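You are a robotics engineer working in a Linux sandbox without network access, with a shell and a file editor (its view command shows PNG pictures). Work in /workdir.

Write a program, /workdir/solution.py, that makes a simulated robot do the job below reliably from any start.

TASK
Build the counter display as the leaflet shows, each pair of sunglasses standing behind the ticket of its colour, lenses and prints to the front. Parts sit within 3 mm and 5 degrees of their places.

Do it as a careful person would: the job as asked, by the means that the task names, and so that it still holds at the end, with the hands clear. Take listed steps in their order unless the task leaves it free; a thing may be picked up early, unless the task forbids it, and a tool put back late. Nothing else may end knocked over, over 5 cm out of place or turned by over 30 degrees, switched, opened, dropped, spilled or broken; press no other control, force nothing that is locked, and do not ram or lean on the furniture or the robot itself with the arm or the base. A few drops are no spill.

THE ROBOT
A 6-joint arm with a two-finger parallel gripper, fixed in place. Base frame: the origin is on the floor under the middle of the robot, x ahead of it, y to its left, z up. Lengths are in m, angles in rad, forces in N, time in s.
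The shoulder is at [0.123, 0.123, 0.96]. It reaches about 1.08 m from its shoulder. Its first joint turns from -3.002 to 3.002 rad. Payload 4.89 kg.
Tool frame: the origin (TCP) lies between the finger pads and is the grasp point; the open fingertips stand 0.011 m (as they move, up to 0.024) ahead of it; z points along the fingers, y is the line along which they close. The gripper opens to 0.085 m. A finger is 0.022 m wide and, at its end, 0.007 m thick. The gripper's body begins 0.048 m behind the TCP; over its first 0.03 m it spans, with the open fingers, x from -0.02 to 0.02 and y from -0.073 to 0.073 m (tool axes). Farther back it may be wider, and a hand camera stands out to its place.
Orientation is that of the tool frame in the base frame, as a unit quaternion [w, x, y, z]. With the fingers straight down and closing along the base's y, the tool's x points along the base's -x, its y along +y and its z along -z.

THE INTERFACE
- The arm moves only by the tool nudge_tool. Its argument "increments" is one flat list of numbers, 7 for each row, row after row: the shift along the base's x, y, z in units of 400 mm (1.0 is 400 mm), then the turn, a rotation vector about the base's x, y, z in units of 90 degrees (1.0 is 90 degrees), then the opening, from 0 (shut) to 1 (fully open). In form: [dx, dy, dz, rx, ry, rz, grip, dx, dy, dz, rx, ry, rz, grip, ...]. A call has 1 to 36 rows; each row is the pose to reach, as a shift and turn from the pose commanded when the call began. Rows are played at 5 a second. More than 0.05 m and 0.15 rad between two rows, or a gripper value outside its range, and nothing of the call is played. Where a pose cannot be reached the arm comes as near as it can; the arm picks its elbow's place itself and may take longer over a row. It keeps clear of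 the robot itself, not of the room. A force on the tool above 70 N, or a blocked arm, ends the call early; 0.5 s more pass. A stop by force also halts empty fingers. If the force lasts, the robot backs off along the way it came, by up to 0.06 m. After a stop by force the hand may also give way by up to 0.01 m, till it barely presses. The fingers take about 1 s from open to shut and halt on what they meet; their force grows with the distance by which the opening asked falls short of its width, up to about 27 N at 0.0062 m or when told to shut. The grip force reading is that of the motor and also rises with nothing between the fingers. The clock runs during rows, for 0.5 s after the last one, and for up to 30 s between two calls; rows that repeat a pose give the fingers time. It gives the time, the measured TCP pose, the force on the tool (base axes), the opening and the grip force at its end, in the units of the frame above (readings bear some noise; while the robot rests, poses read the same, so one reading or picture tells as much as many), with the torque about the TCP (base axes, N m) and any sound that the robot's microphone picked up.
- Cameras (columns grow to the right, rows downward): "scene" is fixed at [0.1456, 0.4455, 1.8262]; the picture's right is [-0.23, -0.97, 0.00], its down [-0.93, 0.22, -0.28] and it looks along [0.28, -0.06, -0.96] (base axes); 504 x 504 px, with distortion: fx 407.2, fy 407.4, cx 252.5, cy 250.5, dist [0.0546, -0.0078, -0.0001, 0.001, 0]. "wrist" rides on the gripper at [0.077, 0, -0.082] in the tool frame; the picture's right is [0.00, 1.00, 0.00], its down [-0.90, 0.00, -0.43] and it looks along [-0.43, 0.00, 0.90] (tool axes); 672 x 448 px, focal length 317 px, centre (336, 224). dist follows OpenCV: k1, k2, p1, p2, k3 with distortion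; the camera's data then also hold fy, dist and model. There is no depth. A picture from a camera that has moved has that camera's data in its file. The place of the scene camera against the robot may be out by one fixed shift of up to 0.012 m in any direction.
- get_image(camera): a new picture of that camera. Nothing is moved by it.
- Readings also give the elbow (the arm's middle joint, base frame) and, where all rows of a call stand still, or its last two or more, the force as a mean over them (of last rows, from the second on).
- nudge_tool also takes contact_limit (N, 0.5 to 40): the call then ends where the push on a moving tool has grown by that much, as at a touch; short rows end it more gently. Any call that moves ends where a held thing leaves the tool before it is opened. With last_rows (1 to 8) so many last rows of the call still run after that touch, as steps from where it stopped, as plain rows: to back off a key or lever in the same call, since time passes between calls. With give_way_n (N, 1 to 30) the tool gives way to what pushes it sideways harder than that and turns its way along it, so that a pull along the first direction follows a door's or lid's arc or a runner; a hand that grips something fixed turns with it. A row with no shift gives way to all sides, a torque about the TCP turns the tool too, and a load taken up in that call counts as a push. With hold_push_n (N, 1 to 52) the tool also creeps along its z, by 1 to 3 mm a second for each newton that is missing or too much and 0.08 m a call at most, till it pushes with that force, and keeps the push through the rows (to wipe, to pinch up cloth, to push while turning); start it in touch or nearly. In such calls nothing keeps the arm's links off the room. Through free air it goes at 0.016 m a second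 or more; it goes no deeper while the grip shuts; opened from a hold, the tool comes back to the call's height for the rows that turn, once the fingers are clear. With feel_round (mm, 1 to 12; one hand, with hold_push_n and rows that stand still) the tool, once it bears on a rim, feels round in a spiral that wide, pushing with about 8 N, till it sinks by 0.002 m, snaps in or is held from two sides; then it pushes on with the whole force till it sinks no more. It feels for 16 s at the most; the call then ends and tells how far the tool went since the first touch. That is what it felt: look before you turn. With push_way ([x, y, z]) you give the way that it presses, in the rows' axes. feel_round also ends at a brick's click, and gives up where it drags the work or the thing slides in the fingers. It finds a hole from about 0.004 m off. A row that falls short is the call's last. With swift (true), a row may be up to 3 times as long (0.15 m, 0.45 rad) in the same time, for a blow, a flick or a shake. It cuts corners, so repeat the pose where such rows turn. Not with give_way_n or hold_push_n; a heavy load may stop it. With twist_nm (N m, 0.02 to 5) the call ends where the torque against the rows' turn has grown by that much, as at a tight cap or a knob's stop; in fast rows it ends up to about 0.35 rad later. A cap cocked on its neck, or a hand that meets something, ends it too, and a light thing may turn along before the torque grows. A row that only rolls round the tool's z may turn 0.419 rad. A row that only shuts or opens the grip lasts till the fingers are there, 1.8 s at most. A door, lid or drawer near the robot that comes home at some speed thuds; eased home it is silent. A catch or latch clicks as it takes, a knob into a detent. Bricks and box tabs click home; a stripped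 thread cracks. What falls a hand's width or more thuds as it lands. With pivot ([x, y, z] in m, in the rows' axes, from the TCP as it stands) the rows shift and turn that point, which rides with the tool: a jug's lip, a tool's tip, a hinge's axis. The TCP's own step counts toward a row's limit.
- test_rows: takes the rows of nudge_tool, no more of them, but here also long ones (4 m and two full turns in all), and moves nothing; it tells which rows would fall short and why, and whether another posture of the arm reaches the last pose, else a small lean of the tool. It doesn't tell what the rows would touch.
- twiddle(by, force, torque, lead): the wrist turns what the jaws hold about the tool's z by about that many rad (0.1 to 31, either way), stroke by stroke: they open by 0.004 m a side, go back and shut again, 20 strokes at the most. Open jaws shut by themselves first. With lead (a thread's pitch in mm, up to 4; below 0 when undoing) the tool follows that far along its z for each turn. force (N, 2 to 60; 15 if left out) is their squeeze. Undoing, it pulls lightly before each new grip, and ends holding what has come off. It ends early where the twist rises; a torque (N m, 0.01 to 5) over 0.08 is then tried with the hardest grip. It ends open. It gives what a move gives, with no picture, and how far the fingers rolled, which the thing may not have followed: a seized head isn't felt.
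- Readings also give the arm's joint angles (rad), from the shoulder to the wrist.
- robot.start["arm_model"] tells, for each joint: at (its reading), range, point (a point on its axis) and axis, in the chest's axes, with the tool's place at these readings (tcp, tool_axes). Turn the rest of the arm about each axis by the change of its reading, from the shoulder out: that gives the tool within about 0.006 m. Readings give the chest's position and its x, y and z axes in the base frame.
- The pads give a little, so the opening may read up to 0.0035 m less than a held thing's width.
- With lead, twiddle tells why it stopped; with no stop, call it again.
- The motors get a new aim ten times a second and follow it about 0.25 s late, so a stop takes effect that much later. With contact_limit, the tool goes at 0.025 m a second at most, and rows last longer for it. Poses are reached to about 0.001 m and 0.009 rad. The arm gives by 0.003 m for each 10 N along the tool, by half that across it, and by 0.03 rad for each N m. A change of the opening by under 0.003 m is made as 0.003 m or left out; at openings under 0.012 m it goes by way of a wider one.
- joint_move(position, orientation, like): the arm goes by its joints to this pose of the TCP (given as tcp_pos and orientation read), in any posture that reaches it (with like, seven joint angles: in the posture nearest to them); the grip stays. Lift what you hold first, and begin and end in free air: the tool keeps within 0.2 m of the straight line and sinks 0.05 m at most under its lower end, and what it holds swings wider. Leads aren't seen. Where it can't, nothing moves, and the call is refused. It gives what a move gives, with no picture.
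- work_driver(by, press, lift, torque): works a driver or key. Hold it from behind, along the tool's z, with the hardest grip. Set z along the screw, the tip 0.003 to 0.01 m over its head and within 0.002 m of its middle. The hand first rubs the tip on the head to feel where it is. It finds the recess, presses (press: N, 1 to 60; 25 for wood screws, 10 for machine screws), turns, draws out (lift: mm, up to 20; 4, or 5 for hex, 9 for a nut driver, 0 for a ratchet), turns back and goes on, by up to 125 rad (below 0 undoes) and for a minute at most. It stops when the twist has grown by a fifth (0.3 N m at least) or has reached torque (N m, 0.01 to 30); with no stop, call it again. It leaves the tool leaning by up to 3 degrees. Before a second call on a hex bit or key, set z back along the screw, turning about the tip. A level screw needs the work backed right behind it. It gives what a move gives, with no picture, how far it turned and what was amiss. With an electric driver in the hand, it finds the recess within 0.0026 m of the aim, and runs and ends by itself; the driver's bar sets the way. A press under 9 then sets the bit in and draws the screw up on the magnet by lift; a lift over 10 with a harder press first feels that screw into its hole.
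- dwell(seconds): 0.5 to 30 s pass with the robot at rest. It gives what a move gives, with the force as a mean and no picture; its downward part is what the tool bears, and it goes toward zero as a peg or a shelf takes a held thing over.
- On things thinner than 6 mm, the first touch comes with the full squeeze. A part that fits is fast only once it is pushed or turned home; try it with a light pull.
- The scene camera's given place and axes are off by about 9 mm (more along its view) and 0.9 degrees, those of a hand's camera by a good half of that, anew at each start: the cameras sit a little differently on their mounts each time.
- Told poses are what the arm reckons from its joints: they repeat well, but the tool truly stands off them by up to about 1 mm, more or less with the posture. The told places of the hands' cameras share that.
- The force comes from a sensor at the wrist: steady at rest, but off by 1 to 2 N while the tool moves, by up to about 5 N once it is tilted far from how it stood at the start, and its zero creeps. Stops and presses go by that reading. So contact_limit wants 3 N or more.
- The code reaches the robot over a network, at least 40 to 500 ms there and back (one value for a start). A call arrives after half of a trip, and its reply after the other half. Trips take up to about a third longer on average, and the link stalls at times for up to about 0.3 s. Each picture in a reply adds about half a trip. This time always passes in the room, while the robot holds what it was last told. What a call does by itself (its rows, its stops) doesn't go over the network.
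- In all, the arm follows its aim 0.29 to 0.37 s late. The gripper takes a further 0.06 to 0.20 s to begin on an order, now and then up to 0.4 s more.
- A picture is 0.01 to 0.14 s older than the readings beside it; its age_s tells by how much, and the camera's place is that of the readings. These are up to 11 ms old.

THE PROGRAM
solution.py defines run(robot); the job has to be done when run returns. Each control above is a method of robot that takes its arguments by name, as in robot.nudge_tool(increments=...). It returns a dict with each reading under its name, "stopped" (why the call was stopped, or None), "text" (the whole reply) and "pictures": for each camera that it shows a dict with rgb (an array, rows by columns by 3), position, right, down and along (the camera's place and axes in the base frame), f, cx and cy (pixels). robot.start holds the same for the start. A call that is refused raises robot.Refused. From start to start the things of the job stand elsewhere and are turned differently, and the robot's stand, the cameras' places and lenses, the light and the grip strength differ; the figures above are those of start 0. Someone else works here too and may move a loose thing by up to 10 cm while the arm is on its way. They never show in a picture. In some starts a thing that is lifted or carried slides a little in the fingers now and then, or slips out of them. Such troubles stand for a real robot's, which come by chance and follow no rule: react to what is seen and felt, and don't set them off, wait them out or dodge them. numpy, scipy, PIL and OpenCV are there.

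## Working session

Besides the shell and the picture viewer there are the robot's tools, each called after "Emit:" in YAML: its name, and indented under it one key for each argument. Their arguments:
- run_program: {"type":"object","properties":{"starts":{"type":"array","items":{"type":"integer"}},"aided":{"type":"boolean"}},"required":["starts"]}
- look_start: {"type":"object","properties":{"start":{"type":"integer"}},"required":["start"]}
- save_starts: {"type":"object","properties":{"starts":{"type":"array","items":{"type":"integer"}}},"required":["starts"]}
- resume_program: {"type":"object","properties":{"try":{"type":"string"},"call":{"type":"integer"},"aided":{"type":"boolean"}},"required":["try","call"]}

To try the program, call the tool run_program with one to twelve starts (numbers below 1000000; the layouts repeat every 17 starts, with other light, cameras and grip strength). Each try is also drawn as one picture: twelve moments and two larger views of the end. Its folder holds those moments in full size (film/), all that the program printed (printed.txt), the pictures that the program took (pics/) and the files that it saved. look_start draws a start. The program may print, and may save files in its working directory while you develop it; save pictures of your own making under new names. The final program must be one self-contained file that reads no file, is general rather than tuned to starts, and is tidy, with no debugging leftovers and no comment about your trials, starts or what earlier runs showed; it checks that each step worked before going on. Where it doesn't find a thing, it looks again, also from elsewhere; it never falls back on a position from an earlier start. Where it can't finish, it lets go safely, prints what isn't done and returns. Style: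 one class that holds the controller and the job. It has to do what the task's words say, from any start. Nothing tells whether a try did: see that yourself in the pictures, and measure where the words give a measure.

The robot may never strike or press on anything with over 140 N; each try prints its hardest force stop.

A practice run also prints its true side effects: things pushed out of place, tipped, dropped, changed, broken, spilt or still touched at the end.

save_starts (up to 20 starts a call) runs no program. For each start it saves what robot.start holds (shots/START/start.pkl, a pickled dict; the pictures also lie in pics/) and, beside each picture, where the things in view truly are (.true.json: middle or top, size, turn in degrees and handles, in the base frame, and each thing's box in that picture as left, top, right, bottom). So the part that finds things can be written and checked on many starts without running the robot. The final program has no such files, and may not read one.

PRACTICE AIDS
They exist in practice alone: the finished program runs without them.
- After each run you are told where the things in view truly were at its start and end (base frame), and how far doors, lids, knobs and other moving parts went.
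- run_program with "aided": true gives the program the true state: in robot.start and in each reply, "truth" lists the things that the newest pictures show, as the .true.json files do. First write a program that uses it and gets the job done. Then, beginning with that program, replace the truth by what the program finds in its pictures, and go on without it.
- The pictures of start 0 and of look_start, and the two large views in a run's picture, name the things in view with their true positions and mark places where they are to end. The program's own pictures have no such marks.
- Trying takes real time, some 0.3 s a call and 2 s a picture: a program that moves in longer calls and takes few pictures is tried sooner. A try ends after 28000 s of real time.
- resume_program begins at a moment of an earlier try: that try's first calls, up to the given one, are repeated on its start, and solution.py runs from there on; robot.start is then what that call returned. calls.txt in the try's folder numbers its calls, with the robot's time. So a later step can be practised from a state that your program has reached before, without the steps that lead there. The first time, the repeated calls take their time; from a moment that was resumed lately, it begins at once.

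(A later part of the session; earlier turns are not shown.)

```bash
cd /workdir && cat part2.py
```

```text
class DisplayBuilder:
    """The arm's controller, its eyes and the job."""

    def __init__(self, robot):
        self.robot = robot
        self.eye = MOUNT.copy()
        self.table = TABLE_GUESS
        self.things, self.fixtures, self.seats = [], [], []
        self.base = self.held = self.grip = None
        self.opening = 85.0
        self.take_reading(robot.start)
        self.measure_arm(robot.start)

    # ------------------------------------------------------------ the arm

    def take_reading(self, reading):
        self.reading = reading
        self.tool = np.eye(4)
        self.tool[:3, :3] = Rotation.from_quat(np.roll(reading["orientation"], -1)).as_matrix()
        self.tool[:3, 3] = np.array(reading["tcp_pos"]) * 1000
        self.gap = reading["finger_gap"] * 1000
        self.force = np.array(reading["ft_force"])

    def measure_arm(self, start):
        model = start["arm_model"]
        p = np.array(model["point"] + [model["tcp"]]) * 1000
        side = np.array(model["axis"][1])
        flat = p - np.outer(p @ side, side)
        self.arm = Record(root=p[0] + np.array(start["chest position"]) * 1000, offset=(p[6] - p[0]) @ side,
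                          upper=np.linalg.norm(flat[3] - flat[1]), fore=np.linalg.norm(flat[4] - flat[3]),
                          wrist=np.linalg.norm(np.cross(p[7] - p[5], model["axis"][6])),
                          hand=(p[7] - p[5]) @ model["axis"][6], roll=model["range"][6][1] - 0.12)

    def bearing(self, T):
        return np.arctan2(T[..., 1, 3] - self.arm.root[1], T[..., 0, 3] - self.arm.root[0])

    def posture(self, T):
        """Where the joints stand for tool poses T, the reach to spare, and the last joint's angle."""
        arm, z = self.arm, T[..., :3, 2]
        hub = T[..., :3, 3] - arm.hand * z - arm.root
        q = np.arctan2(hub[..., 1], hub[..., 0]) - np.arcsin(np.minimum(arm.offset / np.hypot(hub[..., 0], hub[..., 1]), 1))
        side = np.stack([-np.sin(q), np.cos(q), 0 * q], -1)
        link = np.cross(z, side)
        link /= np.linalg.norm(link, axis=-1, keepdims=True)
        wrist = hub - arm.wrist * link - arm.offset * side
        span = np.linalg.norm(wrist, axis=-1, keepdims=True)
        ahead = np.minimum((span ** 2 + arm.upper ** 2 - arm.fore ** 2) / (2 * span), arm.upper)
        elbow = (wrist * ahead + np.cross(wrist, side) * np.sqrt(arm.upper ** 2 - ahead ** 2)) / span
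        back, bend = -T[..., :3, 0], wrist + arm.offset * side
        joints = [hub, hub - 25 * z, bend, bend - 25 * link, wrist, wrist - 20 * side]
        joints += [wrist + s * (elbow - wrist) for s in (0.2, 0.4, 0.6)]
        return Record(joints=np.stack(joints, -2) + arm.root, spare=arm.upper + arm.fore - 5 - span[..., 0],
                      roll=np.arctan2((np.cross(link, back) * z).sum(-1), (link * back).sum(-1)))

    def reaches(self, T, margin=0.0):
        posture = self.posture(T)
        return (posture.spare > margin) & (abs(posture.roll) < self.arm.roll)

    def within_reach(self, T):
        """The poses, each drawn in toward the robot as far as the arm needs."""
        T = np.array(T)
        for _ in range(6):
            inward = (self.arm.root - T[..., :3, 3]) * (1, 1, 0)
            inward /= np.linalg.norm(inward, axis=-1, keepdims=True)
            T[..., :3, 3] += inward * np.maximum(-self.posture(T).spare, 0)[..., None]
        return T

    def highest(self, T, extra):
        """The pose T, raised by as much of the extra height as the arm reaches."""
        poses = np.array([raised(T, more) for more in np.linspace(extra, 0, 10)])
        return poses[np.argmax(np.r_[self.reaches(poses[:-1], 2), True])]

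    def between(self, A, B, step=15.0):
        """Poses from A to B, with the wrist rolling the way that its joint allows."""
        ends = np.array([A, B])
        roll, bearing = self.posture(ends).roll, self.bearing(ends)
        level = [pose(yaw=-b) @ T @ turn("z", -r) for T, b, r in zip(ends, bearing, roll)]
        lean = rotvec(level[1] @ inv(level[0]))
        swing = np.linalg.norm(lean) + abs(roll[1] - roll[0] - bearing[1] + bearing[0])
        n = int(max(apart(A, B), 150 * swing) / step) + 1
        s = np.arange(1, n + 1)[:, None] / n
        spin = np.eye(6)[5]
        path = (twist(spin * (bearing[0] + s * (bearing[1] - bearing[0]))) @ twist(s * np.r_[0, 0, 0, lean]) @ level[0]
                @ twist(spin * (roll[0] + s * (roll[1] - roll[0]))))
        path[:, :3, 3] = A[:3, 3] + s * (B[:3, 3] - A[:3, 3])
        return path

    def paced(self, A, path, pace):
        """Rows from A along a path of close poses, so many mm each."""
        path = np.concatenate([[A], path])
        moves = np.c_[np.diff(path[:, :3, 3], axis=0), rotvec(path[1:] @ inv(path[:-1]))]
        cost = np.maximum(np.linalg.norm(moves[:, :3], axis=1), np.linalg.norm(moves[:, 3:], axis=1) / 0.003) / pace
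        clock = np.r_[0, np.cumsum(cost + 1e-9)]
        rows = []
        for t in np.linspace(0, clock[-1], int(clock[-1]) + 2)[1:]:
            i = min(np.searchsorted(clock, t), len(moves)) - 1
            part = moves[i] * (t - clock[i]) / (clock[i + 1] - clock[i])
            rows.append(twist(np.r_[0, 0, 0, part[3:]]) @ path[i])
            rows[-1][:3, 3] = path[i, :3, 3] + part[:3]
        return rows

    def play(self, poses, **options):
        """Plays the poses as rows; tells whether all of them ran."""
        origin = self.tool
        for first in range(0, len(poses), 36):
            chunk = np.array(poses[first:first + 36])
            rows = np.c_[(chunk[:, :3, 3] - origin[:3, 3]) / 400, rotvec(chunk @ inv(origin)) / (np.pi / 2),
                         np.full(len(chunk), np.clip(self.opening / 85, 0, 1))]
            try:
                self.take_reading(self.robot.nudge_tool(increments=rows.ravel().tolist(), **options))
            except self.robot.Refused as refusal:
                raise Setback(f"a move was refused: {refusal}")
            DBG.move(self, chunk[-1], options)
            if angle(self.tool, chunk[-1]) < 0.004:
                self.tool[:3, :3] = chunk[-1][:3, :3]
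            if self.held and self.gap < max(0.15 * self.held.width, 1):
                part, self.held = self.held, None
                part.T, part.astray = self.tool @ self.grip, True
                raise Setback(f"the {part.form.name} left the fingers")
            if self.reading["stopped"] or "out of reach" in self.reading["text"]:
                return False
            origin = chunk[-1]
        return True

    def move(self, goal, pace=20.0, **options):
        """Goes straight to the goal."""
        rows = self.paced(self.tool, self.between(self.tool, goal), pace)
        return self.play(rows + rows[-1:] * 2, **options)

    def align(self, goal, **options):
        """Goes the last bit to the goal from one side, as the joints ignore the smallest steps; tells whether it met nothing."""
        beside = shifted(goal, pose(yaw=self.bearing(goal))[:3, :3] @ (-1, 3, 2))
        for _ in range(4):
            if not self.play(self.paced(self.tool, beside[None], 4.0) + [beside] + [goal] * 3, **options):
                return False
            DBG("align", self.tool[:3, 3] - goal[:3, 3])
            if np.linalg.norm(self.tool[:2, 3] - goal[:2, 3]) < 0.35:
                break
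        return True

    def set_opening(self, opening):
        self.opening = opening
        self.play([self.tool] * 3)

    def clearance(self, poses, gap, things, load=None):
        """How near the hand, the arm and a load come to the things and fixtures, at each of the poses."""
        boxes = [solids(t.T, t.form.boxes) for t in things] + self.fixtures
        B, b = (np.concatenate(part) for part in zip(*boxes))
        own = np.tile(np.eye(4), (len(poses), 9, 1, 1))
        own[..., :3, 3] = self.posture(poses).joints
        bodies = [(*solids(poses, hand_boxes(gap)), 0), (own, np.zeros((9, 3)), 48)]
        if load is not None:
            bodies += [(*solids(pose(z=sag) @ poses @ self.grip, load.form.boxes), 0) for sag in (0, -12)]
        least = np.full(len(poses), 60.0)
        for A, a, radius in bodies:
            lo, hi = A[..., :3, 3].reshape(-1, 3).min(0), A[..., :3, 3].reshape(-1, 3).max(0)
            extent = (abs(B[:, :3, :3]) @ b[..., None])[..., 0] + np.linalg.norm(a, axis=1).max() + radius + 30
            near = ((B[:, :3, 3] + extent > lo) & (B[:, :3, 3] - extent < hi)).all(1)
            if near.any():
                least = np.minimum(least, gaps(A, a, B[near], b[near]).min(-1) - radius)
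        return least

    def travel(self, goal, opening=None):
        """Goes to the goal on the lowest way that is free, and arrives with that opening."""
        start, best = self.tool, None
        if opening is not None and self.clearance(start[None], opening, self.things)[0] > 10:
            self.opening = opening
        gap = self.gap if self.held else max(self.gap, self.opening)
        things = [t for t in self.things if t is not self.held]
        ends = np.array([start, goal])
        at_ends = self.clearance(ends, gap, things, self.held)
        for rise, pull in [(None, 0)] + sorted(itertools.product((0, 30, 70, 120, 180, 250), (0, 120, 240)), key=sum):
            stops = [start, goal]
            if rise is not None:
                tops = [raised(T, ends[:, 2, 3].max() + rise - T[2, 3]) for T in ends]
                drawn = [shifted(T, pose(yaw=self.bearing(T))[:3, 0] * -min(pull, max(self.radius(T) - 480, 0))) for T in tops]
                stops[1:1] = [tops[0], *drawn, tops[1]] if pull else tops
            legs = [self.within_reach(self.between(A, B)) for A, B in zip(stops, stops[1:]) if apart(A, B) + angle(A, B) > 0.01]
            legs = legs or [goal[None]]
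            path = np.concatenate(legs)
            away = [np.linalg.norm(path[:, :2, 3] - T[:2, 3], axis=1) + 100 * angle(path, T) for T in ends]
            needed = np.minimum(18, np.minimum(*(c - 1.5 + 0.25 * d for c, d in zip(at_ends, away))))
            margin = (self.clearance(path, gap, things, self.held) - needed).min()
            if best is None or margin > best[0]:
                best = margin, legs
            if margin >= 0:
                break
        DBG("travel", rise, pull, best[0], at_ends)
        if best[0] < -12:
            raise Setback("no free way was found")
        rows = [start]
        for leg in best[1]:
            rows += self.paced(rows[-1], leg, 35.0 if self.held else 45.0) + [leg[-1]]
        if not self.play(rows[1:] + rows[-1:]) and apart(self.tool, goal) > 10:
            raise Setback("the arm was stopped on its way")
        if opening not in (None, self.opening):
            self.set_opening(opening)

    def radius(self, T):
        return np.linalg.norm(T[:2, 3] - self.arm.root[:2])

    def viewpoint(self, target, distance, heading, pitch=0.0, roll=0.0):
        """The tool pose from which the hand camera shows the target beside the fingers."""
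        T = pose(*target, heading) @ turn("x", roll) @ turn("y", -pitch) @ DOWN
        return T @ inv(self.eye @ turn("x", 6 * DEG) @ pose(z=distance))

    def look(self, target, distance, heading=None, pitch=5 * DEG, roll=0.0):
        """Takes a picture of the target from about there, or from as near to there as is free and within reach."""
        heading = self.bearing(pose(*target)) if heading is None else heading
        options = sorted(itertools.product((0, 40, 80, 130, 190), (0, 10, 20, 30)), key=lambda o: o[0] + 5 * o[1])
        poses = np.array([self.viewpoint(target, distance + more, heading, pitch + lean * DEG, roll) for more, lean in options])
        drawn = self.within_reach(poses)
        room = self.clearance(drawn, 85, [t for t in self.things if t is not self.held], self.held)
        cost = np.arange(len(poses)) + 0.3 * apart(poses, drawn) + 5 * np.maximum(25 - room, 0)
        self.travel(drawn[np.argmin(cost)], None if self.held else 85.0)
        return self.picture()

    # ------------------------------------------------------------ the eyes

    def picture(self, camera="wrist"):
        return self.make_view(self.robot.get_image(camera=camera)["pictures"][camera], camera == "wrist")

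    def make_view(self, picture, on_hand):
        told = np.eye(4)
        told[:3, :3] = Rotation.from_matrix(np.array([picture[k] for k in ("right", "down", "along")]).T).as_matrix()
        told[:3, 3] = np.array(picture["position"]) * 1000
        rgb = picture["rgb"].astype(np.float32)
        view = Record(rgb=rgb, smooth=cv2.GaussianBlur(rgb, (0, 0), 0.6), f=picture["f"], dist=picture.get("dist"),
                      centre=np.array([picture["cx"], picture["cy"]]) - 0.5, slopes={}, tones={}, told=told, tool=None,
                      hand=hand_boxes(self.gap + 2 * bool(self.held))[:14])
        if on_hand:
            self.tool[:3, :3] = (told @ inv(MOUNT))[:3, :3]
            view.tool = self.tool.copy()
            if self.held:
                self.held.T = self.tool @ self.grip
        DBG.view(self, view)
        return view

    def camera(self, view):
        return view.told if view.tool is None else view.tool @ self.eye

    def project(self, view, T, P):
        """The pixels of points in the frame T, and which of them the picture shows past the fingers."""
        C = apply(inv(self.camera(view)) @ T, P)
        uv = pixels(view, C)
        return uv, (C[..., 2] > 20) & in_picture(view, uv) & (sample(self.past_fingers(view), uv) > 0.9)

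    def past_fingers(self, view):
        """A mask of the pixels that the fingers leave free."""
        if "free" not in view.tones:
            mask = view.tones["free"] = np.ones(view.rgb.shape[:2], np.float32)
            for lo, hi in view.hand[:10] + [[-1.5], [1.5]] if view.tool is not None else ():
                uv = pixels(view, apply(inv(self.eye), list(itertools.product(*zip(lo, hi)))))
                cv2.fillConvexPoly(mask, cv2.convexHull(np.clip(uv, -9999, 9999).astype(np.int32)), 0)
        return view.tones["free"]

    def tone(self, view, name):
        """How much each pixel looks like that material."""
        if name not in view.tones:
            tint = tints(view.smooth) - self.cast
            bare = (abs(tint[::3, ::3, :2]).max(2) < 0.04) & (abs(tint[::3, ::3, 2]) < 0.5)
            tint[..., 2] -= np.median(tint[::3, ::3, 2][bare]) if bare.sum() > 500 else 0
            lo, hi = np.transpose(TONES[name]).astype(np.float32)
            soft = 0.04 + 0.4 * np.minimum(abs(lo), abs(hi))
            soft[2] = 0.19
            view.tones[name] = np.clip(np.minimum(tint - lo, hi - tint) / soft + 0.5, 0, 1).prod(2).astype(np.float32)
        return view.tones[name]

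    def in_colour(self, view, colour):
        """The view with only that colour left in it."""
        if colour is None:
            return view
        image = np.repeat(self.tone(view, colour)[..., None] * 40 + 100, 3, axis=2)
        return Record(**dict(vars(view), rgb=image, smooth=image, slopes={}))

    def visible(self, view, form, T, others=()):
        """The edge points of a shape at T that a view shows, with their pixels and normals."""
        camera = self.camera(view)
        M = inv(camera) @ T
        P, D = outline(form, inv(M)[:3, 3])
        C = apply(M, P)
        uv = pixels(view, C)
        along = pixels(view, apply(M, P + D)) - uv
        length = np.linalg.norm(along, axis=1)
        ok = (C[:, 2] > 20) & in_picture(view, uv) & (length * C[:, 2] / view.f > 0.15)
        screens = [(T, form.screens, -0.25), (view.tool, view.hand, 1.5)]
        for U, boxes, margin in screens + [(thing.T, thing.form.boxes, 0.5) for thing in others]:
            back = inv(U)
            ok[ok] = ~hidden(apply(back, camera[:3, 3]), apply(back @ T, P[ok]), boxes, margin)
        return Record(P=P[ok], uv=uv[ok], normal=along[ok, ::-1] * (-1, 1) / length[ok, None], length=length[ok])

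    def search(self, form, T, views, spans, steps, others=(), about=None, probes=()):
        """The pose on a grid round T (shifts and turns in the frame 'about', else its own) that the edges bear out best.

        With probes, which are such shifts and turns, the edges that they would move count most.
        """
        about = T if about is None else about
        axes = [np.arange(-round(a / b), round(a / b) + 1) * b if a else [0] for a, b in zip(spans, steps)]
        poses = about @ twist(np.array(list(itertools.product(*axes)))) @ inv(about) @ T
        total, count = np.zeros(len(poses)), 0
        for view in views:
            edges = self.visible(view, form, T, others)
            if len(edges.P) < 5:
                continue
            worth = np.ones(len(edges.P))
            if len(probes):
                moved = [self.project(view, about @ twist(probe) @ inv(about) @ T, edges.P)[0] - edges.uv for probe in probes]
                worth = edges.length * np.clip(abs((moved * edges.normal).sum(-1)).max(0) / 2, 0.1, 1)
            P, normal, worth = (a[::len(a) // 160 + 1] for a in (edges.P, edges.normal, worth))
            M = (inv(self.camera(view)) @ poses).astype(np.float32)
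            C = P.astype(np.float32) @ M[:, :3, :3].transpose(0, 2, 1) + M[:, None, :3, 3]
            blur = float(np.clip(round(0.9 * steps[0] * view.f / np.median(C[0, :, 2])) / 2, 1, 6))
            weights = np.c_[normal[:, 0] ** 2, 2 * normal[:, 0] * normal[:, 1], normal[:, 1] ** 2].astype(np.float32)
            S = sample(slopes(view, blur), pixels(view, C))
            across = np.maximum((S * weights).sum(-1), 0)
            strength = np.sqrt(np.maximum(2 * across - S[..., 0] - S[..., 2], 0))
            total += (strength / (strength + 0.08)) @ worth
            count += worth.sum()
        return (poses[np.argmax(total)], total.max() / count) if count else (T, 0.0)

    def adjust(self, sightings, sigma, reaches=(3, 2, 2, 1.5)):
        """Fits x, of spread sigma, so that shapes lie on the pictures' edges.

        A sighting holds a view, a shape, the shape's pose in that camera's frame as a function of x,
        and the things that may hide it.
        """
        sigma = np.add(sigma, 1e-6)
        x = np.zeros(len(sigma))
        for reach in reaches:
            rows = []
            for view, form, place, others in sightings:
                edges = self.visible(view, form, self.camera(view) @ place(x), others)
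                if len(edges.P):
                    offset, strength = edge_offsets(view, edges.uv, edges.normal, reach)
                    nudged = np.array([place(x + e) for e in np.diag(sigma * 1e-3)])
                    moved = pixels(view, edges.P @ nudged[:, :3, :3].transpose(0, 2, 1) + nudged[:, None, :3, 3]) - edges.uv
                    rows.append(np.c_[-offset, ramp(strength, 0.02, 0.1), (moved * edges.normal).sum(2).T / 1e-3])
            if not rows:
                return Record(x=x, good=0.0, count=0, spread=sigma)
            rows = np.vstack(rows)
            r, trust, J, u = rows[:, 0], rows[:, 1], rows[:, 2:], np.zeros(len(x))
            for _ in range(4):
                w = trust / (1 + ((r + J @ u) / (0.3 * reach)) ** 2) ** 2
                H = (J.T * w) @ J + np.eye(len(x))
                u = -np.linalg.solve(H, J.T @ (w * r) + x / sigma)
            x, r = x + u * sigma, r + J @ u
        return Record(x=x, good=np.mean((abs(r) < 0.47 * reach) & (trust > 0.2)), count=len(r),
                      spread=np.sqrt(np.diag(inv(H))) * sigma)

    def fit(self, form, T, views, sigma, others=(), about=None, log=True):
        """The pose near T, within the spreads sigma in the frame 'about' or its own, that fits the views' edges."""
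        about = T if about is None else about
        rest = inv(about) @ T
        scale = np.clip(0.8 * views[-1].f / apart(self.camera(views[-1]), T @ pose(z=form.size[2])), 1, 1.6)
        result = self.adjust([(view, form, lambda x, M=inv(self.camera(view)) @ about: M @ twist(x) @ rest, others)
                              for view in views], sigma, np.array([3, 2, 2, 1.5]) * scale)
        result.T = about @ twist(result.x) @ rest
        log and DBG.fit(self, form, result, views, others)
        return result

    def fit_free(self, thing, T, views):
        """Fits a thing in all six freedoms, beginning at T."""
        form, others, half = thing.form, self.around(thing), pose(z=thing.form.size[2] / 2)
        plain = [self.in_colour(view, thing.colour) for view in views]
        steps = np.r_[1, 1, 1, [2 / np.hypot(*np.delete(form.size, k)) for k in range(3)]]
        spans = np.minimum(5 * steps, (3, 3, 3, 0.2, 0.2, 0.2))
        for freedoms in ((0, 2, 4), (1, 2, 3), (0, 1, 5)) * 2:
            T = self.search(form, T, plain, spans * np.isin(range(6), freedoms), steps, others, T @ half)[0]
        return self.weigh(thing, self.fit(form, T, views, steps, others, T @ half), views)

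    def weigh(self, thing, seen, views):
        """Adds to a fit how well the views bear it out, and spoils it where the thing's colour is missing."""
        form, others = thing.form, self.around(thing)
        plain = [self.in_colour(view, thing.colour) for view in views if thing.colour]
        seen.worth = self.search(form, seen.T, views + plain, (0,) * 6, (1,) * 6, others)[1]
        if thing.colour:
            shown = [sample(self.tone(v, thing.colour), self.visible(v, form, seen.T, others).uv) for v in views]
            seen.cover = max(tone.sum() / (len(tone) + 10) for tone in shown)
            if seen.cover < 0.2:
                seen.good = seen.worth = 0.0
        return seen

    def fit_colour(self, colour, T, views, span):
        """The pose near T on the table at which the views show most of a pair of sunglasses in its colour."""
        points, x = GLASSES.P[GLASSES.R > 0], np.zeros(3)

        def at(x):
            return pose(x[0], x[1], 0, x[2] / 60) @ pose(yaw=yaw_of(T), z=T[2, 3]) @ tumble

        tumble, spot = inv(pose(*T[:3, 3], yaw_of(T))) @ T, pose(*T[:2, 3])
        for blur in (3.0, 1.5):
            shown = []
            for view in views:
                M, ok = inv(self.camera(view)) @ spot, self.project(view, spot @ at(x), points)[1]
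                if ok.sum() > 20:
                    width = blur * view.f / np.median(apply(M @ at(x), points[ok])[:, 2])
                    shown.append((view, M, points[ok], cv2.GaussianBlur(self.tone(view, colour), (0, 0), width)))
            if not shown:
                return T, 0.0

            def cover(x):
                return np.concatenate([sample(image, pixels(v, apply(M @ at(x), P))) for v, M, P, image in shown]).mean()

            x = minimize(lambda x: 0.002 * x @ x / span ** 2 - cover(x), x, method="L-BFGS-B", options=dict(eps=0.1, maxiter=25)).x
        return spot @ at(x), cover(x)

    def plan_map(self, views, images, frame, size, cell):
        """The views' images laid onto the level plane of a frame, and averaged."""
        X, Y = np.meshgrid(*[np.arange(-s / 2, s / 2, cell) for s in size])
        P = apply(frame, np.stack([X, Y, 0 * X], -1).reshape(-1, 3))
        total, weight = np.zeros(len(P), np.float32), np.zeros(len(P), np.float32)
        for view, image in zip(views, images):
            eye = self.camera(view)[:3, 3]
            uv, ok = self.project(view, np.eye(4), P)
            w = ((eye[2] - frame[2, 3]) / np.linalg.norm(P[ok] - eye, axis=1)) ** 4
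            total[ok] += w * sample(image, uv[ok])
            weight[ok] += w
        return (total / np.maximum(weight, 0.02)).reshape(X.shape)

    def bars(self, form, views, images, frame, size, count):
        """Poses and scores of the places on the table, within a rectangle, that look most like a shape from above."""
        cell = 2.0 if form.bar[0] < 50 else 4.0
        frame = pose(*frame[:2, 3], self.table, yaw_of(frame))
        found = find_bars(self.plan_map(views, images, raised(frame, form.level), size, cell), cell, *form.bar, count)
        return [(frame @ pose(c * cell - size[0] / 2, r * cell - size[1] / 2, 0, yaw), score) for c, r, yaw, score in found]

    def best_views(self, views, form, T, count=3):
        """The views that show most of a thing, and from closest."""
        def worth(view):
            return self.project(view, T, form.P[::5])[1].mean() ** 2 / apart(self.camera(view), T)
        return sorted(views, key=worth)[-count:]

    def refine(self, form, T, views, colour=None, others=(), span=8.0):
        """Fits a thing that stands on the table near T, whichever way round it is turned."""
        flips = [T, T @ pose(yaw=np.pi)] if form.sided else [T]
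        if form is GLASSES:
            flips = [U for U, cover in (self.fit_colour(colour, U, views, span) for U in flips) if cover > 0.25]
            if not flips:
                return Record(T=T, good=0.0, count=0)
            span = 4.0
        radius = form.size[:2].max() / 2
        spans, steps = (span, span, 0, 0, 0, min(span / radius, np.pi / 4)), (2, 2, 1, 1, 1, min(2 / radius, 0.15))
        fits = [self.fit(form, self.search(form, U, views, spans, steps, others)[0], views,
                         (3, 3, 0.5, 0.002, 0.002, 3 / radius), others) for U in flips]
        return max(fits, key=lambda seen: seen.good)

    def find(self, form, views, frame, size, count, colour=None, others=()):
        """Up to so many things of one form that stand on the table within a rectangle, the surest first."""
        found = []
        for T, score in self.bars(form, views, [self.tone(v, colour or form.tone) for v in views], frame, size, count + 8):
            if score > 0.15 and len(found) < count + 2 and not any(overlap(form, T, other) for other in others):
                seen = self.refine(form, T, self.best_views(views, form, T), colour, others)
                if self.convincing(form, seen):
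                    found.append(thing_at(form, seen.T, colour, worth=seen.good * score))
        kept = []
        for thing in sorted(found, key=lambda thing: -thing.worth):
            if not any(overlap(form, thing.T, other) for other in kept):
                kept.append(thing)
        return kept[:count]

    @staticmethod
    def convincing(form, seen):
        return seen.count >= 20 and seen.good > (0.38 if form is GLASSES else 0.45)

    def lettered(self, thing, view):
        """How strongly upright strokes show on the long face of a thing that the view sees, and whether that is its front."""
        front = apply(inv(thing.T), self.camera(view)[:3, 3])[1] < 0
        half, low, high = thing.form.lettering
        X, Z = np.meshgrid(np.arange(-half, half, 0.5), np.arange(low, high, 0.5))
        uv, ok = self.project(view, thing.T, np.stack([X, 0 * X + thing.form.size[1] * (0.5 - front), Z], -1))
        if ok.all(0).sum() < 20:
            return 0.0, front
        face = cv2.GaussianBlur(np.log(sample(view.smooth, uv)[:, ok.all(0)] + 30), (0, 0), 1.0)
        up, along = (np.linalg.norm(slope, axis=2) for slope in np.gradient(face, axis=(0, 1)))
        contrast = np.convolve(np.maximum(along - 0.2 * up, 0).mean(1), np.ones(6) / 6, "valid").max()
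        DBG("lettering", thing.form.name, thing.colour, 1000 * contrast, front)
        return contrast, front
```

```bash
cd /workdir && sed -n 1,380p part3.py
```

```text
    # ------------------------------------------------------------ taking stock

    def spot_base(self, view, frame, size):
        """The base's rough pose, from the colour of its wood."""
        tint = tints(view.smooth)
        usual = np.median(tint[tint[..., 2] > np.percentile(tint[..., 2], 60)], axis=0)
        wood = ramp(tint[..., 0] - usual[0], 0.08, 0.25) * ramp(tint[..., 2] - usual[2], -1.8, -1.4)
        return self.bars(BASE, [view], [wood.astype(np.float32)], frame, size, 1)[0][0]

    def calibrate(self, scene):
        """Looks at the base from several sides and finds its pose, the table's colour and the hand camera's true mount."""
        rough = self.spot_base(scene, pose(600, 300), (1200, 1800))
        heading = yaw_of(rough) + np.sign(rough[:2, 1] @ (rough[:2, 3] - self.arm.root[:2])) * np.pi / 2
        self.fixtures = [solids(pose(*rough[:3, 3], heading - np.pi / 2), np.array([block(2000, 700, -50, 150)]))]
        views, sightings = [], []
        for swing, pitch, roll, distance in ((0, -5, 0, 340), (-90, -5, 0, 330), (-30, -5, 30, 300), (0, 30, 0, 300),
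                                             (30, -5, -30, 300), (90, -5, 0, 330), (0, 0, 0, 270)):
            view = self.look(apply(rough, (0, 0, 22)), distance, heading + swing * DEG, pitch * DEG, roll * DEG)
            if not views:
                rough = self.spot_base(view, rough, (600, 450))
            tries = [self.search(BASE, rough @ pose(yaw=flip), [view], (20, 20, 24, 0, 0, 3 * DEG), (4, 4, 8, 1, 1, 1.5 * DEG))
                     for flip in ((0,) if views else (0, np.pi))]
            tries = [self.search(BASE, T, [view], (4, 4, 6, 0, 0, DEG), (1, 1, 2, 1, 1, 0.5 * DEG)) for T, _ in tries]
            seen = self.fit(BASE, max(tries, key=lambda t: t[1])[0], [view], (5, 5, 5, 0.02, 0.02, 0.02))
            view.slopes.clear()
            if seen.good > 0.55:
                views.append(view)
                sightings.append(inv(self.camera(view)) @ seen.T)
                rough = pose(*seen.T[:3, 3], yaw_of(seen.T))
        if len(views) < 5:
            raise Setback("the base was not found")

        def misses(x):
            return np.concatenate([(pixels(v, apply(inv(v.tool @ self.eye @ twist(x[4:])) @ rough @ pose(*x[:4]), BASE.P[::20]))
                                    - pixels(v, apply(M, BASE.P[::20]))).ravel() for v, M in zip(views, sightings)])

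        x = least_squares(misses, np.zeros(10), x_scale=(5, 5, 5, 0.02, 5, 5, 5, 0.01, 0.01, 0.01), loss="soft_l1").x
        self.eye = self.eye @ twist(x[4:])
        self.base = thing_at(BASE, rough @ pose(*x[:4]))
        self.table, self.heading, self.things = self.base.T[2, 3], heading, [self.base]
        around = np.array([a + s * np.subtract(b, a) for a, b in rim(400, 224, 0) for s in np.linspace(0, 1, 30)])
        shown = [(view, *self.project(view, self.base.T, around)) for view in views]
        self.cast = np.median(np.vstack([tints(sample(view.smooth, uv[ok])) for view, uv, ok in shown]), axis=0)
        return views

    def fit_mount(self, things, views):
        """Refines the hand camera's mount, the table's height and the poses of things that rest on it, all at once."""
        def rest(x, i):
            return things[i].T @ pose(x[7 + 3 * i], x[8 + 3 * i], x[6], x[9 + 3 * i])

        for thing in things:
            thing.T = pose(*thing.T[:2, 3], self.table, yaw_of(thing.T))
        x = self.adjust([(view, thing.form, lambda x, v=view, i=i: inv(v.tool @ self.eye @ twist(x[:6])) @ rest(x, i), ())
                         for view in views for i, thing in enumerate(things)],
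                        (5, 5, 5, 0.01, 0.01, 0.01, 3) + (5, 5, 0.02) * len(things), (5, 4, 3, 2, 1.5)).x
        self.eye, self.table = self.eye @ twist(x[:6]), self.table + x[6]
        for i, thing in enumerate(things):
            thing.T = rest(x, i)

    def read_leaflet(self, bench):
        """Finds the leaflet's plan; gives its pose and the colour that it shows over each post."""
        for across in (130, 20, 240, -100, -220):
            view = self.look(apply(bench, (across, 195, 45)), 310, self.heading, 30 * DEG)
            tries = [T if T[:2, 0] @ bench[:2, 0] > 0 else T @ pose(yaw=np.pi) for T, _ in
                     self.bars(PLAN, [view], [self.tone(view, "wood")], bench @ pose(across, 230), (500, 220), 4)]
            T, score = max((self.search(PLAN, T, [view], (16, 20, 0, 0, 0, 0.2), (2, 2, 1, 1, 1, 0.03)) for T in tries),
                           key=lambda t: t[1])
            seen = self.fit(PLAN, T, [view], (3, 3, 1, 0.02, 0.005, 0.03))
            if seen.good > 0.7 and seen.count > 0.6 * len(PLAN.P):
                break
        else:
            raise Setback("the leaflet's plan was not found")
        view = self.look(apply(seen.T, (0, 0, 45)), 220, yaw_of(seen.T) + np.pi / 2, 35 * DEG)
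        T = self.fit(PLAN, seen.T, [view], (3, 3, 1, 0.02, 0.005, 0.03)).T @ SHEET
        spots = [(x, y) for y in (-56, 16) for x in (-85, 85)]
        patch = np.array([(x, y, 0) for x in range(-70, 71, 2) for y in range(-12, 13, 2)])
        tint = np.array([tints(sample(view.smooth, self.project(view, T, (patch + (*spot, 0)) * PLAN_SCALE)[0]))[:, :2].mean(0)
                         for spot in spots])
        hue = dict(zip(COLOURS, np.array([(0.9, 0.45), (0.2, -1), (-0.4, 0.9), (-0.85, -0.5)])))
        order = max(itertools.permutations(COLOURS), key=lambda names: sum(t @ hue[n] for t, n in zip(tint, names)))
        DBG("plan", order, tint - tint.mean(0))
        return T, dict(zip(spots, order))

    def fill_racks(self, views):
        """Finds the parts that stand in the racks."""
        for rack in [t for t in self.things if t.form in RACKS]:
            for at, forms in RACKS[rack.form]:
                if any(t.on is rack and apart(t.slot, at) < 1 for t in self.things):
                    continue
                parts = [thing_at(form, rack.T @ at, None, rack, slot=at, sunk=rack.form.size[2] - at[2, 3]) for form in forms]
                if rack.form is TICKET_RACK:
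                    strip = [(x, y, 20) for x in range(-14, 15, 2) for y in range(-3, 4)]
                    shown = [(v, *self.project(v, parts[0].T, strip)) for v in self.best_views(views, TICKET, parts[0].T)]
                    parts[0].colour = max(COLOURS, key=lambda c: sum(sample(self.tone(v, c), uv)[ok].sum() for v, uv, ok in shown))
                part, seen = max(((part, self.fit_seated(part, self.best_views(views, part.form, part.T))) for part in parts),
                                 key=lambda pair: pair[1].good)
                DBG("rack", part.form.name, seen.good)
                if seen.good > 0.35 or part.form is MIRROR:
                    part.T, part.home = seen.T, (rack, at, part.sunk)
                    self.things.append(part)

    def fit_seated(self, part, views):
        """Fits a part that stands in a hole or slot, where it may lean."""
        form, others, T = part.form, self.around(part), part.on.T @ part.slot
        about = T @ pose(z=4)
        spans, steps, sigma = form.play
        for scale in (1, 0.4):
            T = self.search(form, T, [self.in_colour(view, part.colour) for view in views], np.multiply(spans, scale),
                            np.multiply(steps, 0.5 + scale / 2), others, about)[0]
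        return self.weigh(part, self.fit(form, T, views, sigma, others, about), views)

    def around(self, thing):
        return [t for t in self.things if t is not thing and apart(t.T, thing.T) < 330]

    def missing(self):
        wanted = [(POST_RACK, None, 1), (TICKET_RACK, None, 1), (STAND, None, 1), (HEADER, None, 1), (CRADLE, None, 4),
                  *((GLASSES, colour, 1) for colour in COLOURS), (UPRIGHT, None, 2), (TALL_POST, None, 2), (MIRROR, None, 1),
                  *((TICKET, colour, 1) for colour in COLOURS), (SHORT_POST, None, 2)]
        counts = [(form, colour, n - sum(t.form is form and t.colour == colour for t in self.things)) for form, colour, n in wanted]
        return [entry for entry in counts if entry[2] > 0]

    def take_stock(self):
        """Calibrates the camera, reads the leaflet and finds every part."""
        scene = self.make_view(self.robot.start["pictures"]["scene"], False)
        self.move(raised(self.tool, max(0, self.table + 290 - self.tool[2, 3])))
        try:
            views = self.calibrate(scene)
        except Setback:
            self.travel(self.within_reach(pose(380, -150, self.table + 320) @ DOWN))
            views = self.calibrate(self.picture("scene"))
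        bench = pose(*self.base.T[:3, 3], self.heading - np.pi / 2)
        self.fixtures = [solids(bench, np.array([block(2000, 700, -50, 0), block(700, 330, 0, 215, 560, -100),
                                                 block(700, 700, 0, 190, -560, 0), block(700, 370, 0, 215, 560, 200)]))]
        sheet, colours = self.read_leaflet(bench)
        self.fixtures.append(solids(sheet, LEAFLET))
        stations = ((-400, 80, 20), (-420, -150, 20), (-130, -190, 0), (130, -190, 0), (330, -150, 0), (520, -130, -20), (420, 70, -20))
        for shift, pitch in ((0, 5), (90, 20), (-70, -10)):
            views += [self.look(apply(bench, (u + shift * np.sign(u), v, 20)), 400, self.heading + swing * DEG, pitch * DEG)
                      for u, v, swing in stations]
            for stage in ((POST_RACK, TICKET_RACK, STAND, HEADER, CRADLE), (GLASSES, SHORT_POST)):
                for form, colour, count in self.missing():
                    if form in stage:
                        self.things += self.find(form, views, bench @ pose(0, -20), (1300, 720), count, colour, self.things)
                if STAND in stage:
                    self.fit_mount([t for t in self.things if t.form in (BASE, POST_RACK, TICKET_RACK, HEADER, CRADLE)], views)
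                    self.fill_racks(views)
                for view in views:
                    view.slopes.clear()
            if not self.missing():
                break
        else:
            raise Setback("not found: " + ", ".join(f"{colour or ''} {form.name}".strip() for form, colour, _ in self.missing()))
        taken = np.vstack([apply(inv(bench) @ t.T, t.form.P)[:, :2] for t in self.things])
        self.bench = Record(T=bench, low=taken.min(0), high=taken.max(0))
        self.fixtures = [solids(raised(bench, self.table - bench[2, 3]),
                                np.array([block(2000, 800, -50, -6), block(400, 800, 0, 220, self.bench.high[0] + 290),
                                          block(400, 800, 0, 120, self.bench.low[0] - 320)])), solids(sheet, LEAFLET)]
        self.list_seats(colours)
        DBG("stock", [(t.form.name, t.colour, (inv(bench) @ t.T)[:2, 3].round()) for t in self.things])

    def list_seats(self, colours):
        """The seats in the leaflet's order.

        Each tells its step, its part, the seats beneath it, its pose on the base, how deep the part goes in,
        and how far in front of it the hand stops to see it.
        """
        def seat(step, form, on, at, depth, aside, colour=None):
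            self.seats.append(Record(step=step, form=form, on=on, at=at, depth=depth, aside=aside, colour=colour, part=None))
            return self.seats[-1]

        uprights = [seat(1, UPRIGHT, [], pose(x, 74, 6), 16, 0) for x in (-75, 75)]
        mirror = seat(2, MIRROR, uprights, pose(0, 74, 22), 150, 22)
        seat(3, HEADER, uprights + [mirror], pose(0, 74, 162), 10, 45)
        posts = {(x, y): seat(4, form, [], pose(x, y, 6), 16, 0)
                 for form, y in ((TALL_POST, 16), (SHORT_POST, -56)) for x in (-85, 85)}
        cradles = {spot: seat(5 + (spot[1] > 0), CRADLE, [posts[spot]], posts[spot].at @ pose(0, -6, posts[spot].form.boxes[0, 1, 2]),
                              10, 55) for spot in colours}
        for spot, cradle in cradles.items():
            seat(7, TICKET, [cradle], cradle.at @ pose(0, -19.5, 15), 7, 22, colours[spot])
        for spot, cradle in cradles.items():
            seat(8, GLASSES, [cradle], cradle.at @ pose(0, 6, 16), 6, 0, colours[spot])

    # ------------------------------------------------------------ keeping track

    def shift(self, thing, T):
        """Notes a thing's new pose; what stands on it goes along."""
        change = T @ inv(thing.T)
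        for other in self.things:
            if other is thing or other.on is thing:
                other.T = change @ other.T

    def locate(self, thing, views, trust=True):
        """Finds a thing that stands on the table again, also if it was moved; tells whether it is in sight."""
        others = self.around(thing)
        seen = self.refine(thing.form, thing.T, views, thing.colour, others, 4.0)
        if self.convincing(thing.form, seen):
            if trust or apart(seen.T, thing.T) > 4:
                self.shift(thing, seen.T)
            return True
        found = self.find(thing.form, views, thing.T, np.add(thing.form.bar[0], (260, 260)), 1, thing.colour,
                          [t for t in others if t.on is not thing])
        DBG("moved?", thing.form.name, thing.colour, seen.good, seen.count, [apart(f.T, thing.T) for f in found])
        for match in found:
            turned = not thing.form.sided and match.T[:2, 0] @ thing.T[:2, 0] < 0
            self.shift(thing, match.T @ pose(yaw=np.pi * turned))
        return bool(found)

    def sight(self, part):
        """Looks at a part and its neighbours, until the part is found."""
        carrier = part.on or part
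        for distance, swing, pitch in ((230, 0, 5), (340, 0, 5), (330, -50, 15), (330, 50, -10)):
            top = apply(part.T, (0, 0, 0.7 * part.form.size[2]))
            view = self.look(top, distance, self.bearing(part.T) + swing * DEG, pitch * DEG)
            found = self.locate(carrier, [view])
            for other in self.things:
                if other.on is None and other is not carrier and self.project(view, other.T, other.form.P)[1].mean() > 0.8:
                    self.locate(other, [view], trust=False)
            if found and part.on:
                seen = self.fit_seated(part, [view])
                found = self.convincing(part.form, seen) or part.form is MIRROR
                part.T = seen.T if found else part.T
            if found:
                return
        part.astray = True
        raise Setback(f"the {part.form.name} was not found")

    def recover(self, part, seat):
        """Finds a part that has slipped or sits askew: in or over its seat or its rack's slot, or on the table."""
        form, spot = part.form, middle(part.form, part.T)[:3, 3]
        slots = [(self.base, seat.at, seat.depth)] + [part.home] * bool(part.home)
        slots = [(on, at, depth) for on, at, depth in slots if np.linalg.norm((on.T @ at)[:2, 3] - spot[:2]) < 120]
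        spot[2] = max([self.table] + [(on.T @ at)[2, 3] for on, at, _ in slots]) + form.size[2] / 2
        part.T = lost = pose(*spot[:2], spot[2] - form.size[2] / 2, yaw_of(part.T))
        self.move(self.highest(self.tool, 25))
        views = [self.look(spot, distance, None, pitch * DEG, roll * DEG) for distance, pitch, roll in ((300, 5, 0), (220, 15, 25), (220, 15, -25))]
        tries = []
        for on, at, depth in slots:
            self.locate(on, views)
            part.T, part.on, part.slot = on.T @ at, on, at
            seated = self.fit_placed(part, views) if on is self.base else self.fit_seated(part, views)
            tries.append((seated, 0.05, on, at, depth))
            if form is not MIRROR:
                tries += [(self.fit_free(part, raised(seated.T, h), views), 0, on, at, depth) for h in np.arange(0, depth + 1, 4)]
        part.T, part.on = lost, None
        if form.tone or part.colour:
            for thing in self.find(form, views, part.T, np.add(form.bar[0], (300, 300)), 2, part.colour, self.around(part)):
                seen = self.refine(form, thing.T, views, part.colour, self.around(part), 2.0)
                tries.append((self.weigh(part, seen, views), 0.05, None, None, 0))
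        DBG("NOTE recover", [(seen.good, seen.worth, on and on.form.name, (inv(part.T) @ seen.T)[:3, 3], np.degrees(np.arccos(min(seen.T[2, 2], 1)))) for seen, _, on, *_ in tries])
        tries = [t for t in tries if self.convincing(form, t[0])]
        if not tries:
            raise Setback(f"the {form.name} was not found again")
        seen, _, part.on, part.slot, part.sunk = max(tries, key=lambda t: t[0].worth + t[1])
        part.T, part.astray = seen.T, False

    def read_front(self, part):
        """Turns a part's own frame so that its print is on the front."""
        heading = yaw_of(part.T) + np.sign(part.T[:2, 1] @ (part.T[:2, 3] - self.arm.root[:2])) * np.pi / 2
        faces = (self.lettered(part, self.look(apply(part.T, (0, 0, 15)), 190, heading - np.pi / 2, 0.0, roll * DEG)) for roll in (38, -38))
        contrast, front = next(faces)
        if contrast < 0.03:
            other, side = next(faces)
            front ^= contrast < max(other * (side != front), 0.014)
        if not front:
            part.T = part.T @ pose(yaw=np.pi)
            if part.on:
                part.slot = part.slot @ pose(yaw=np.pi)

    # ------------------------------------------------------------ handling

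    @staticmethod
    def grasps(form):
        """Each way to hold a part: its cost, the tool's pose in the part's frame, and the width between the jaws."""
        found = []
        for yaw, x, y, z, past, cost in form.grips:
            width = form.size[0 if yaw else 1] - 2 * abs(y)
            for tilt, flip in itertools.product(range(-56, 57, 8), (0, 180)):
                G = (pose(x, y, z, (yaw + flip) * DEG) @ turn("y", tilt * DEG) @ DOWN @ pose(z=past - fingertip(width)))
                if gaps(*solids(G, hand_boxes(width)[6:]), *solids(np.eye(4), form.boxes)).min() > 0.5:
                    found.append((cost + abs(tilt) / 8 + (tilt / 30) ** 2, G, width))
        return sorted(found, key=lambda grasp: grasp[0])

    def approach_cost(self, T, gap, part, supports, lift):
        """What it costs to come down onto the tool pose T and rise from it; infinite where that can't be done."""
        ends = np.array([T, raised(T, lift)])
        if not self.reaches(ends).all():
            return np.inf
        way = self.within_reach([raised(T, dz) for dz in (0, 8, 20, 35, 50, 70, 90, 120)])
        room = self.clearance(way, gap, [t for t in self.things if t is not part and t not in supports]).min()
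        if supports:
            boxes = [np.concatenate(p) for p in zip(*(solids(t.T, t.form.boxes) for t in supports))]
            room = min(room, gaps(*solids(T, hand_boxes(gap)), *boxes).min() + 4)
        spare = self.posture(ends).spare.min()
        return np.inf if room < 1.5 or T[2, 3] < self.table else 40 / room + 0.1 * max(25 - spare, 0)

    def plan_grasp(self, part, seat, jaws=None):
        """The best grasp for taking a part from where it is to its seat, or None."""
        best = None
        goals = [self.base.T @ seat.at @ pose(yaw=2 * np.pi * k / part.form.turns) for k in range(part.form.turns)]
        lift = 30 + (part.sunk if part.on else 0)
        for cost, G, width in self.grasps(part.form):
            if best and cost + 1.4 > best.cost:
                break
            if not self.reaches(part.T @ G) or jaws is not None and G[:3, 1] @ jaws < 0.5:
                continue
            cost += 4 * sum(np.allclose(G, other) for other in part.failed)
            supports = [self.base] + [s.part for s in seat.on if s.form is CRADLE and s.part]
            placing, k = min((self.approach_cost(goal @ G, width + 7, part, supports, seat.depth + 8), k)
                             for k, goal in enumerate(goals))
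            if best and cost + placing > best.cost or np.isinf(placing):
                continue
            for slack, toll in ((22, 0), (14, 1), (8, 3)):
                total = cost + placing + toll + self.approach_cost(part.T @ G, width + slack, part, [part.on] if part.on else [], lift)
                if np.isfinite(total) and (best is None or total < best.cost):
                    best = Record(cost=total, G=G, width=width, opening=width + slack, lift=lift,
                                  turn=pose(yaw=2 * np.pi * k / part.form.turns))
        return best

    def fit_close(self, part, views):
        """Corrects a part's pose by a picture from just above it. A ticket is taken as upright in its rack's slot."""
        form, others = part.form, self.around(part)
        if part.on and part.on.form is TICKET_RACK:
            seen = self.fit(TICKET_RACK, part.on.T, views, (1.5, 1.5, 0.3, 0, 0, 0.01), self.around(part.on))
            self.shift(part.on, seen.T)
            found = self.convincing(TICKET_RACK, seen) and self.fit_seated(part, views).cover > 0.2
            seen.T = seen.T @ part.slot
        else:
            about, step = middle(form, part.T), min(2 / form.size[0], 0.1)
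            sigma = (1.2, 1.2, 0.3, 0.004, 0.004, 0.02) if part.on else (2, 2, 0.3, 0, 0, 4 / form.size[0])
            starts = [part.T]
            if form is not MIRROR:
                starts.append(self.search(form, part.T, views, (3, 3, 0, 0, 0, 2 * step), (0.6, 0.6, 1, 1, 1, step), others, about)[0])
            seen = max((self.weigh(part, self.fit(form, T, views, sigma, others, about), views) for T in starts), key=lambda t: t.worth)
            found = self.convincing(form, seen) or form is MIRROR
        DBG("pregrasp", seen.good, seen.count, (inv(part.T) @ seen.T)[:3, 3], np.degrees(rotvec(inv(part.T) @ seen.T)))
        if not found:
            raise Setback(f"the {form.name} is no longer where it was")
        part.T = seen.T

    def close_on(self, part, grasp):
        """Comes down round a part and shuts the fingers on it."""
        form = part.form
        DBG("grasp", grasp.cost, grasp.G[:3, 3], np.degrees(np.arccos(-grasp.G[2, 2])), grasp.opening)
        above = self.headroom(part, part.T @ grasp.G, grasp.opening) + 22
        self.travel(self.within_reach(raised(part.T @ grasp.G, above)), grasp.opening)
        self.fit_close(part, [self.picture()])
        T = part.T @ grasp.G
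        self.move(self.within_reach(raised(T, above - 14)), 8.0)
        if self.move(T, 4.0, contact_limit=8) or apart(self.tool, T) < 2:
            self.set_opening(0)
            DBG("gripped", self.gap, grasp.width, self.force, (inv(T) @ self.tool)[:3, 3])
            if max(grasp.width - 5, 0.6 * grasp.width - 1) < self.gap < grasp.width + 3:
                self.take_hold(part, grasp)
                return
            self.set_opening(grasp.opening)
        part.failed.append(grasp.G)
        self.move(self.within_reach(raised(T, above)), 8.0)
        raise Setback(f"the fingers did not get hold of the {form.name}")

    def take_hold(self, part, grasp):
        """Notes how a part sits in the fingers that have just shut on it; they square it up between them."""
        miss = inv(self.tool) @ part.T @ grasp.G
        self.grip = twist(np.r_[miss[:3, 3], rotvec(miss)] * (1, 0, 1, 0, 1, 0)) @ inv(grasp.G)
        self.held, part.width = part, grasp.width
        view, others = self.picture(), self.around(part)
        if part.form is TICKET:
            part.T = self.search(TICKET, part.T, [view, self.in_colour(view, part.colour)], (2.1, 0.6, 0, 0, 0, 0), (0.3, 0.3, 1, 1, 1, 1),
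                                 others, self.pads(), [(2, 0, 0, 0, 0, 0)])[0]
        seen = self.fit(part.form, part.T, [view], (0.6, 0.5, 0.05, 0.003, 0.002, 0.003), others, self.pads())
        DBG("anchor", seen.good, seen.count, (inv(self.tool @ self.grip) @ seen.T)[:3, 3], np.degrees(seen.x[4]))
        if self.convincing(part.form, seen):
            self.grip = inv(self.tool) @ seen.T
        part.anchor = self.grip

    def pick(self, part, grasp):
        """Takes a part and lifts it clear."""
        self.close_on(part, grasp)
        self.move(shifted(self.tool, (part.T[:3, 2] if part.on else np.eye(3)[2]) * grasp.lift), 6.0)
        slide = self.fit_held(self.picture())
        if slide > 3 or part.form is MIRROR:
```

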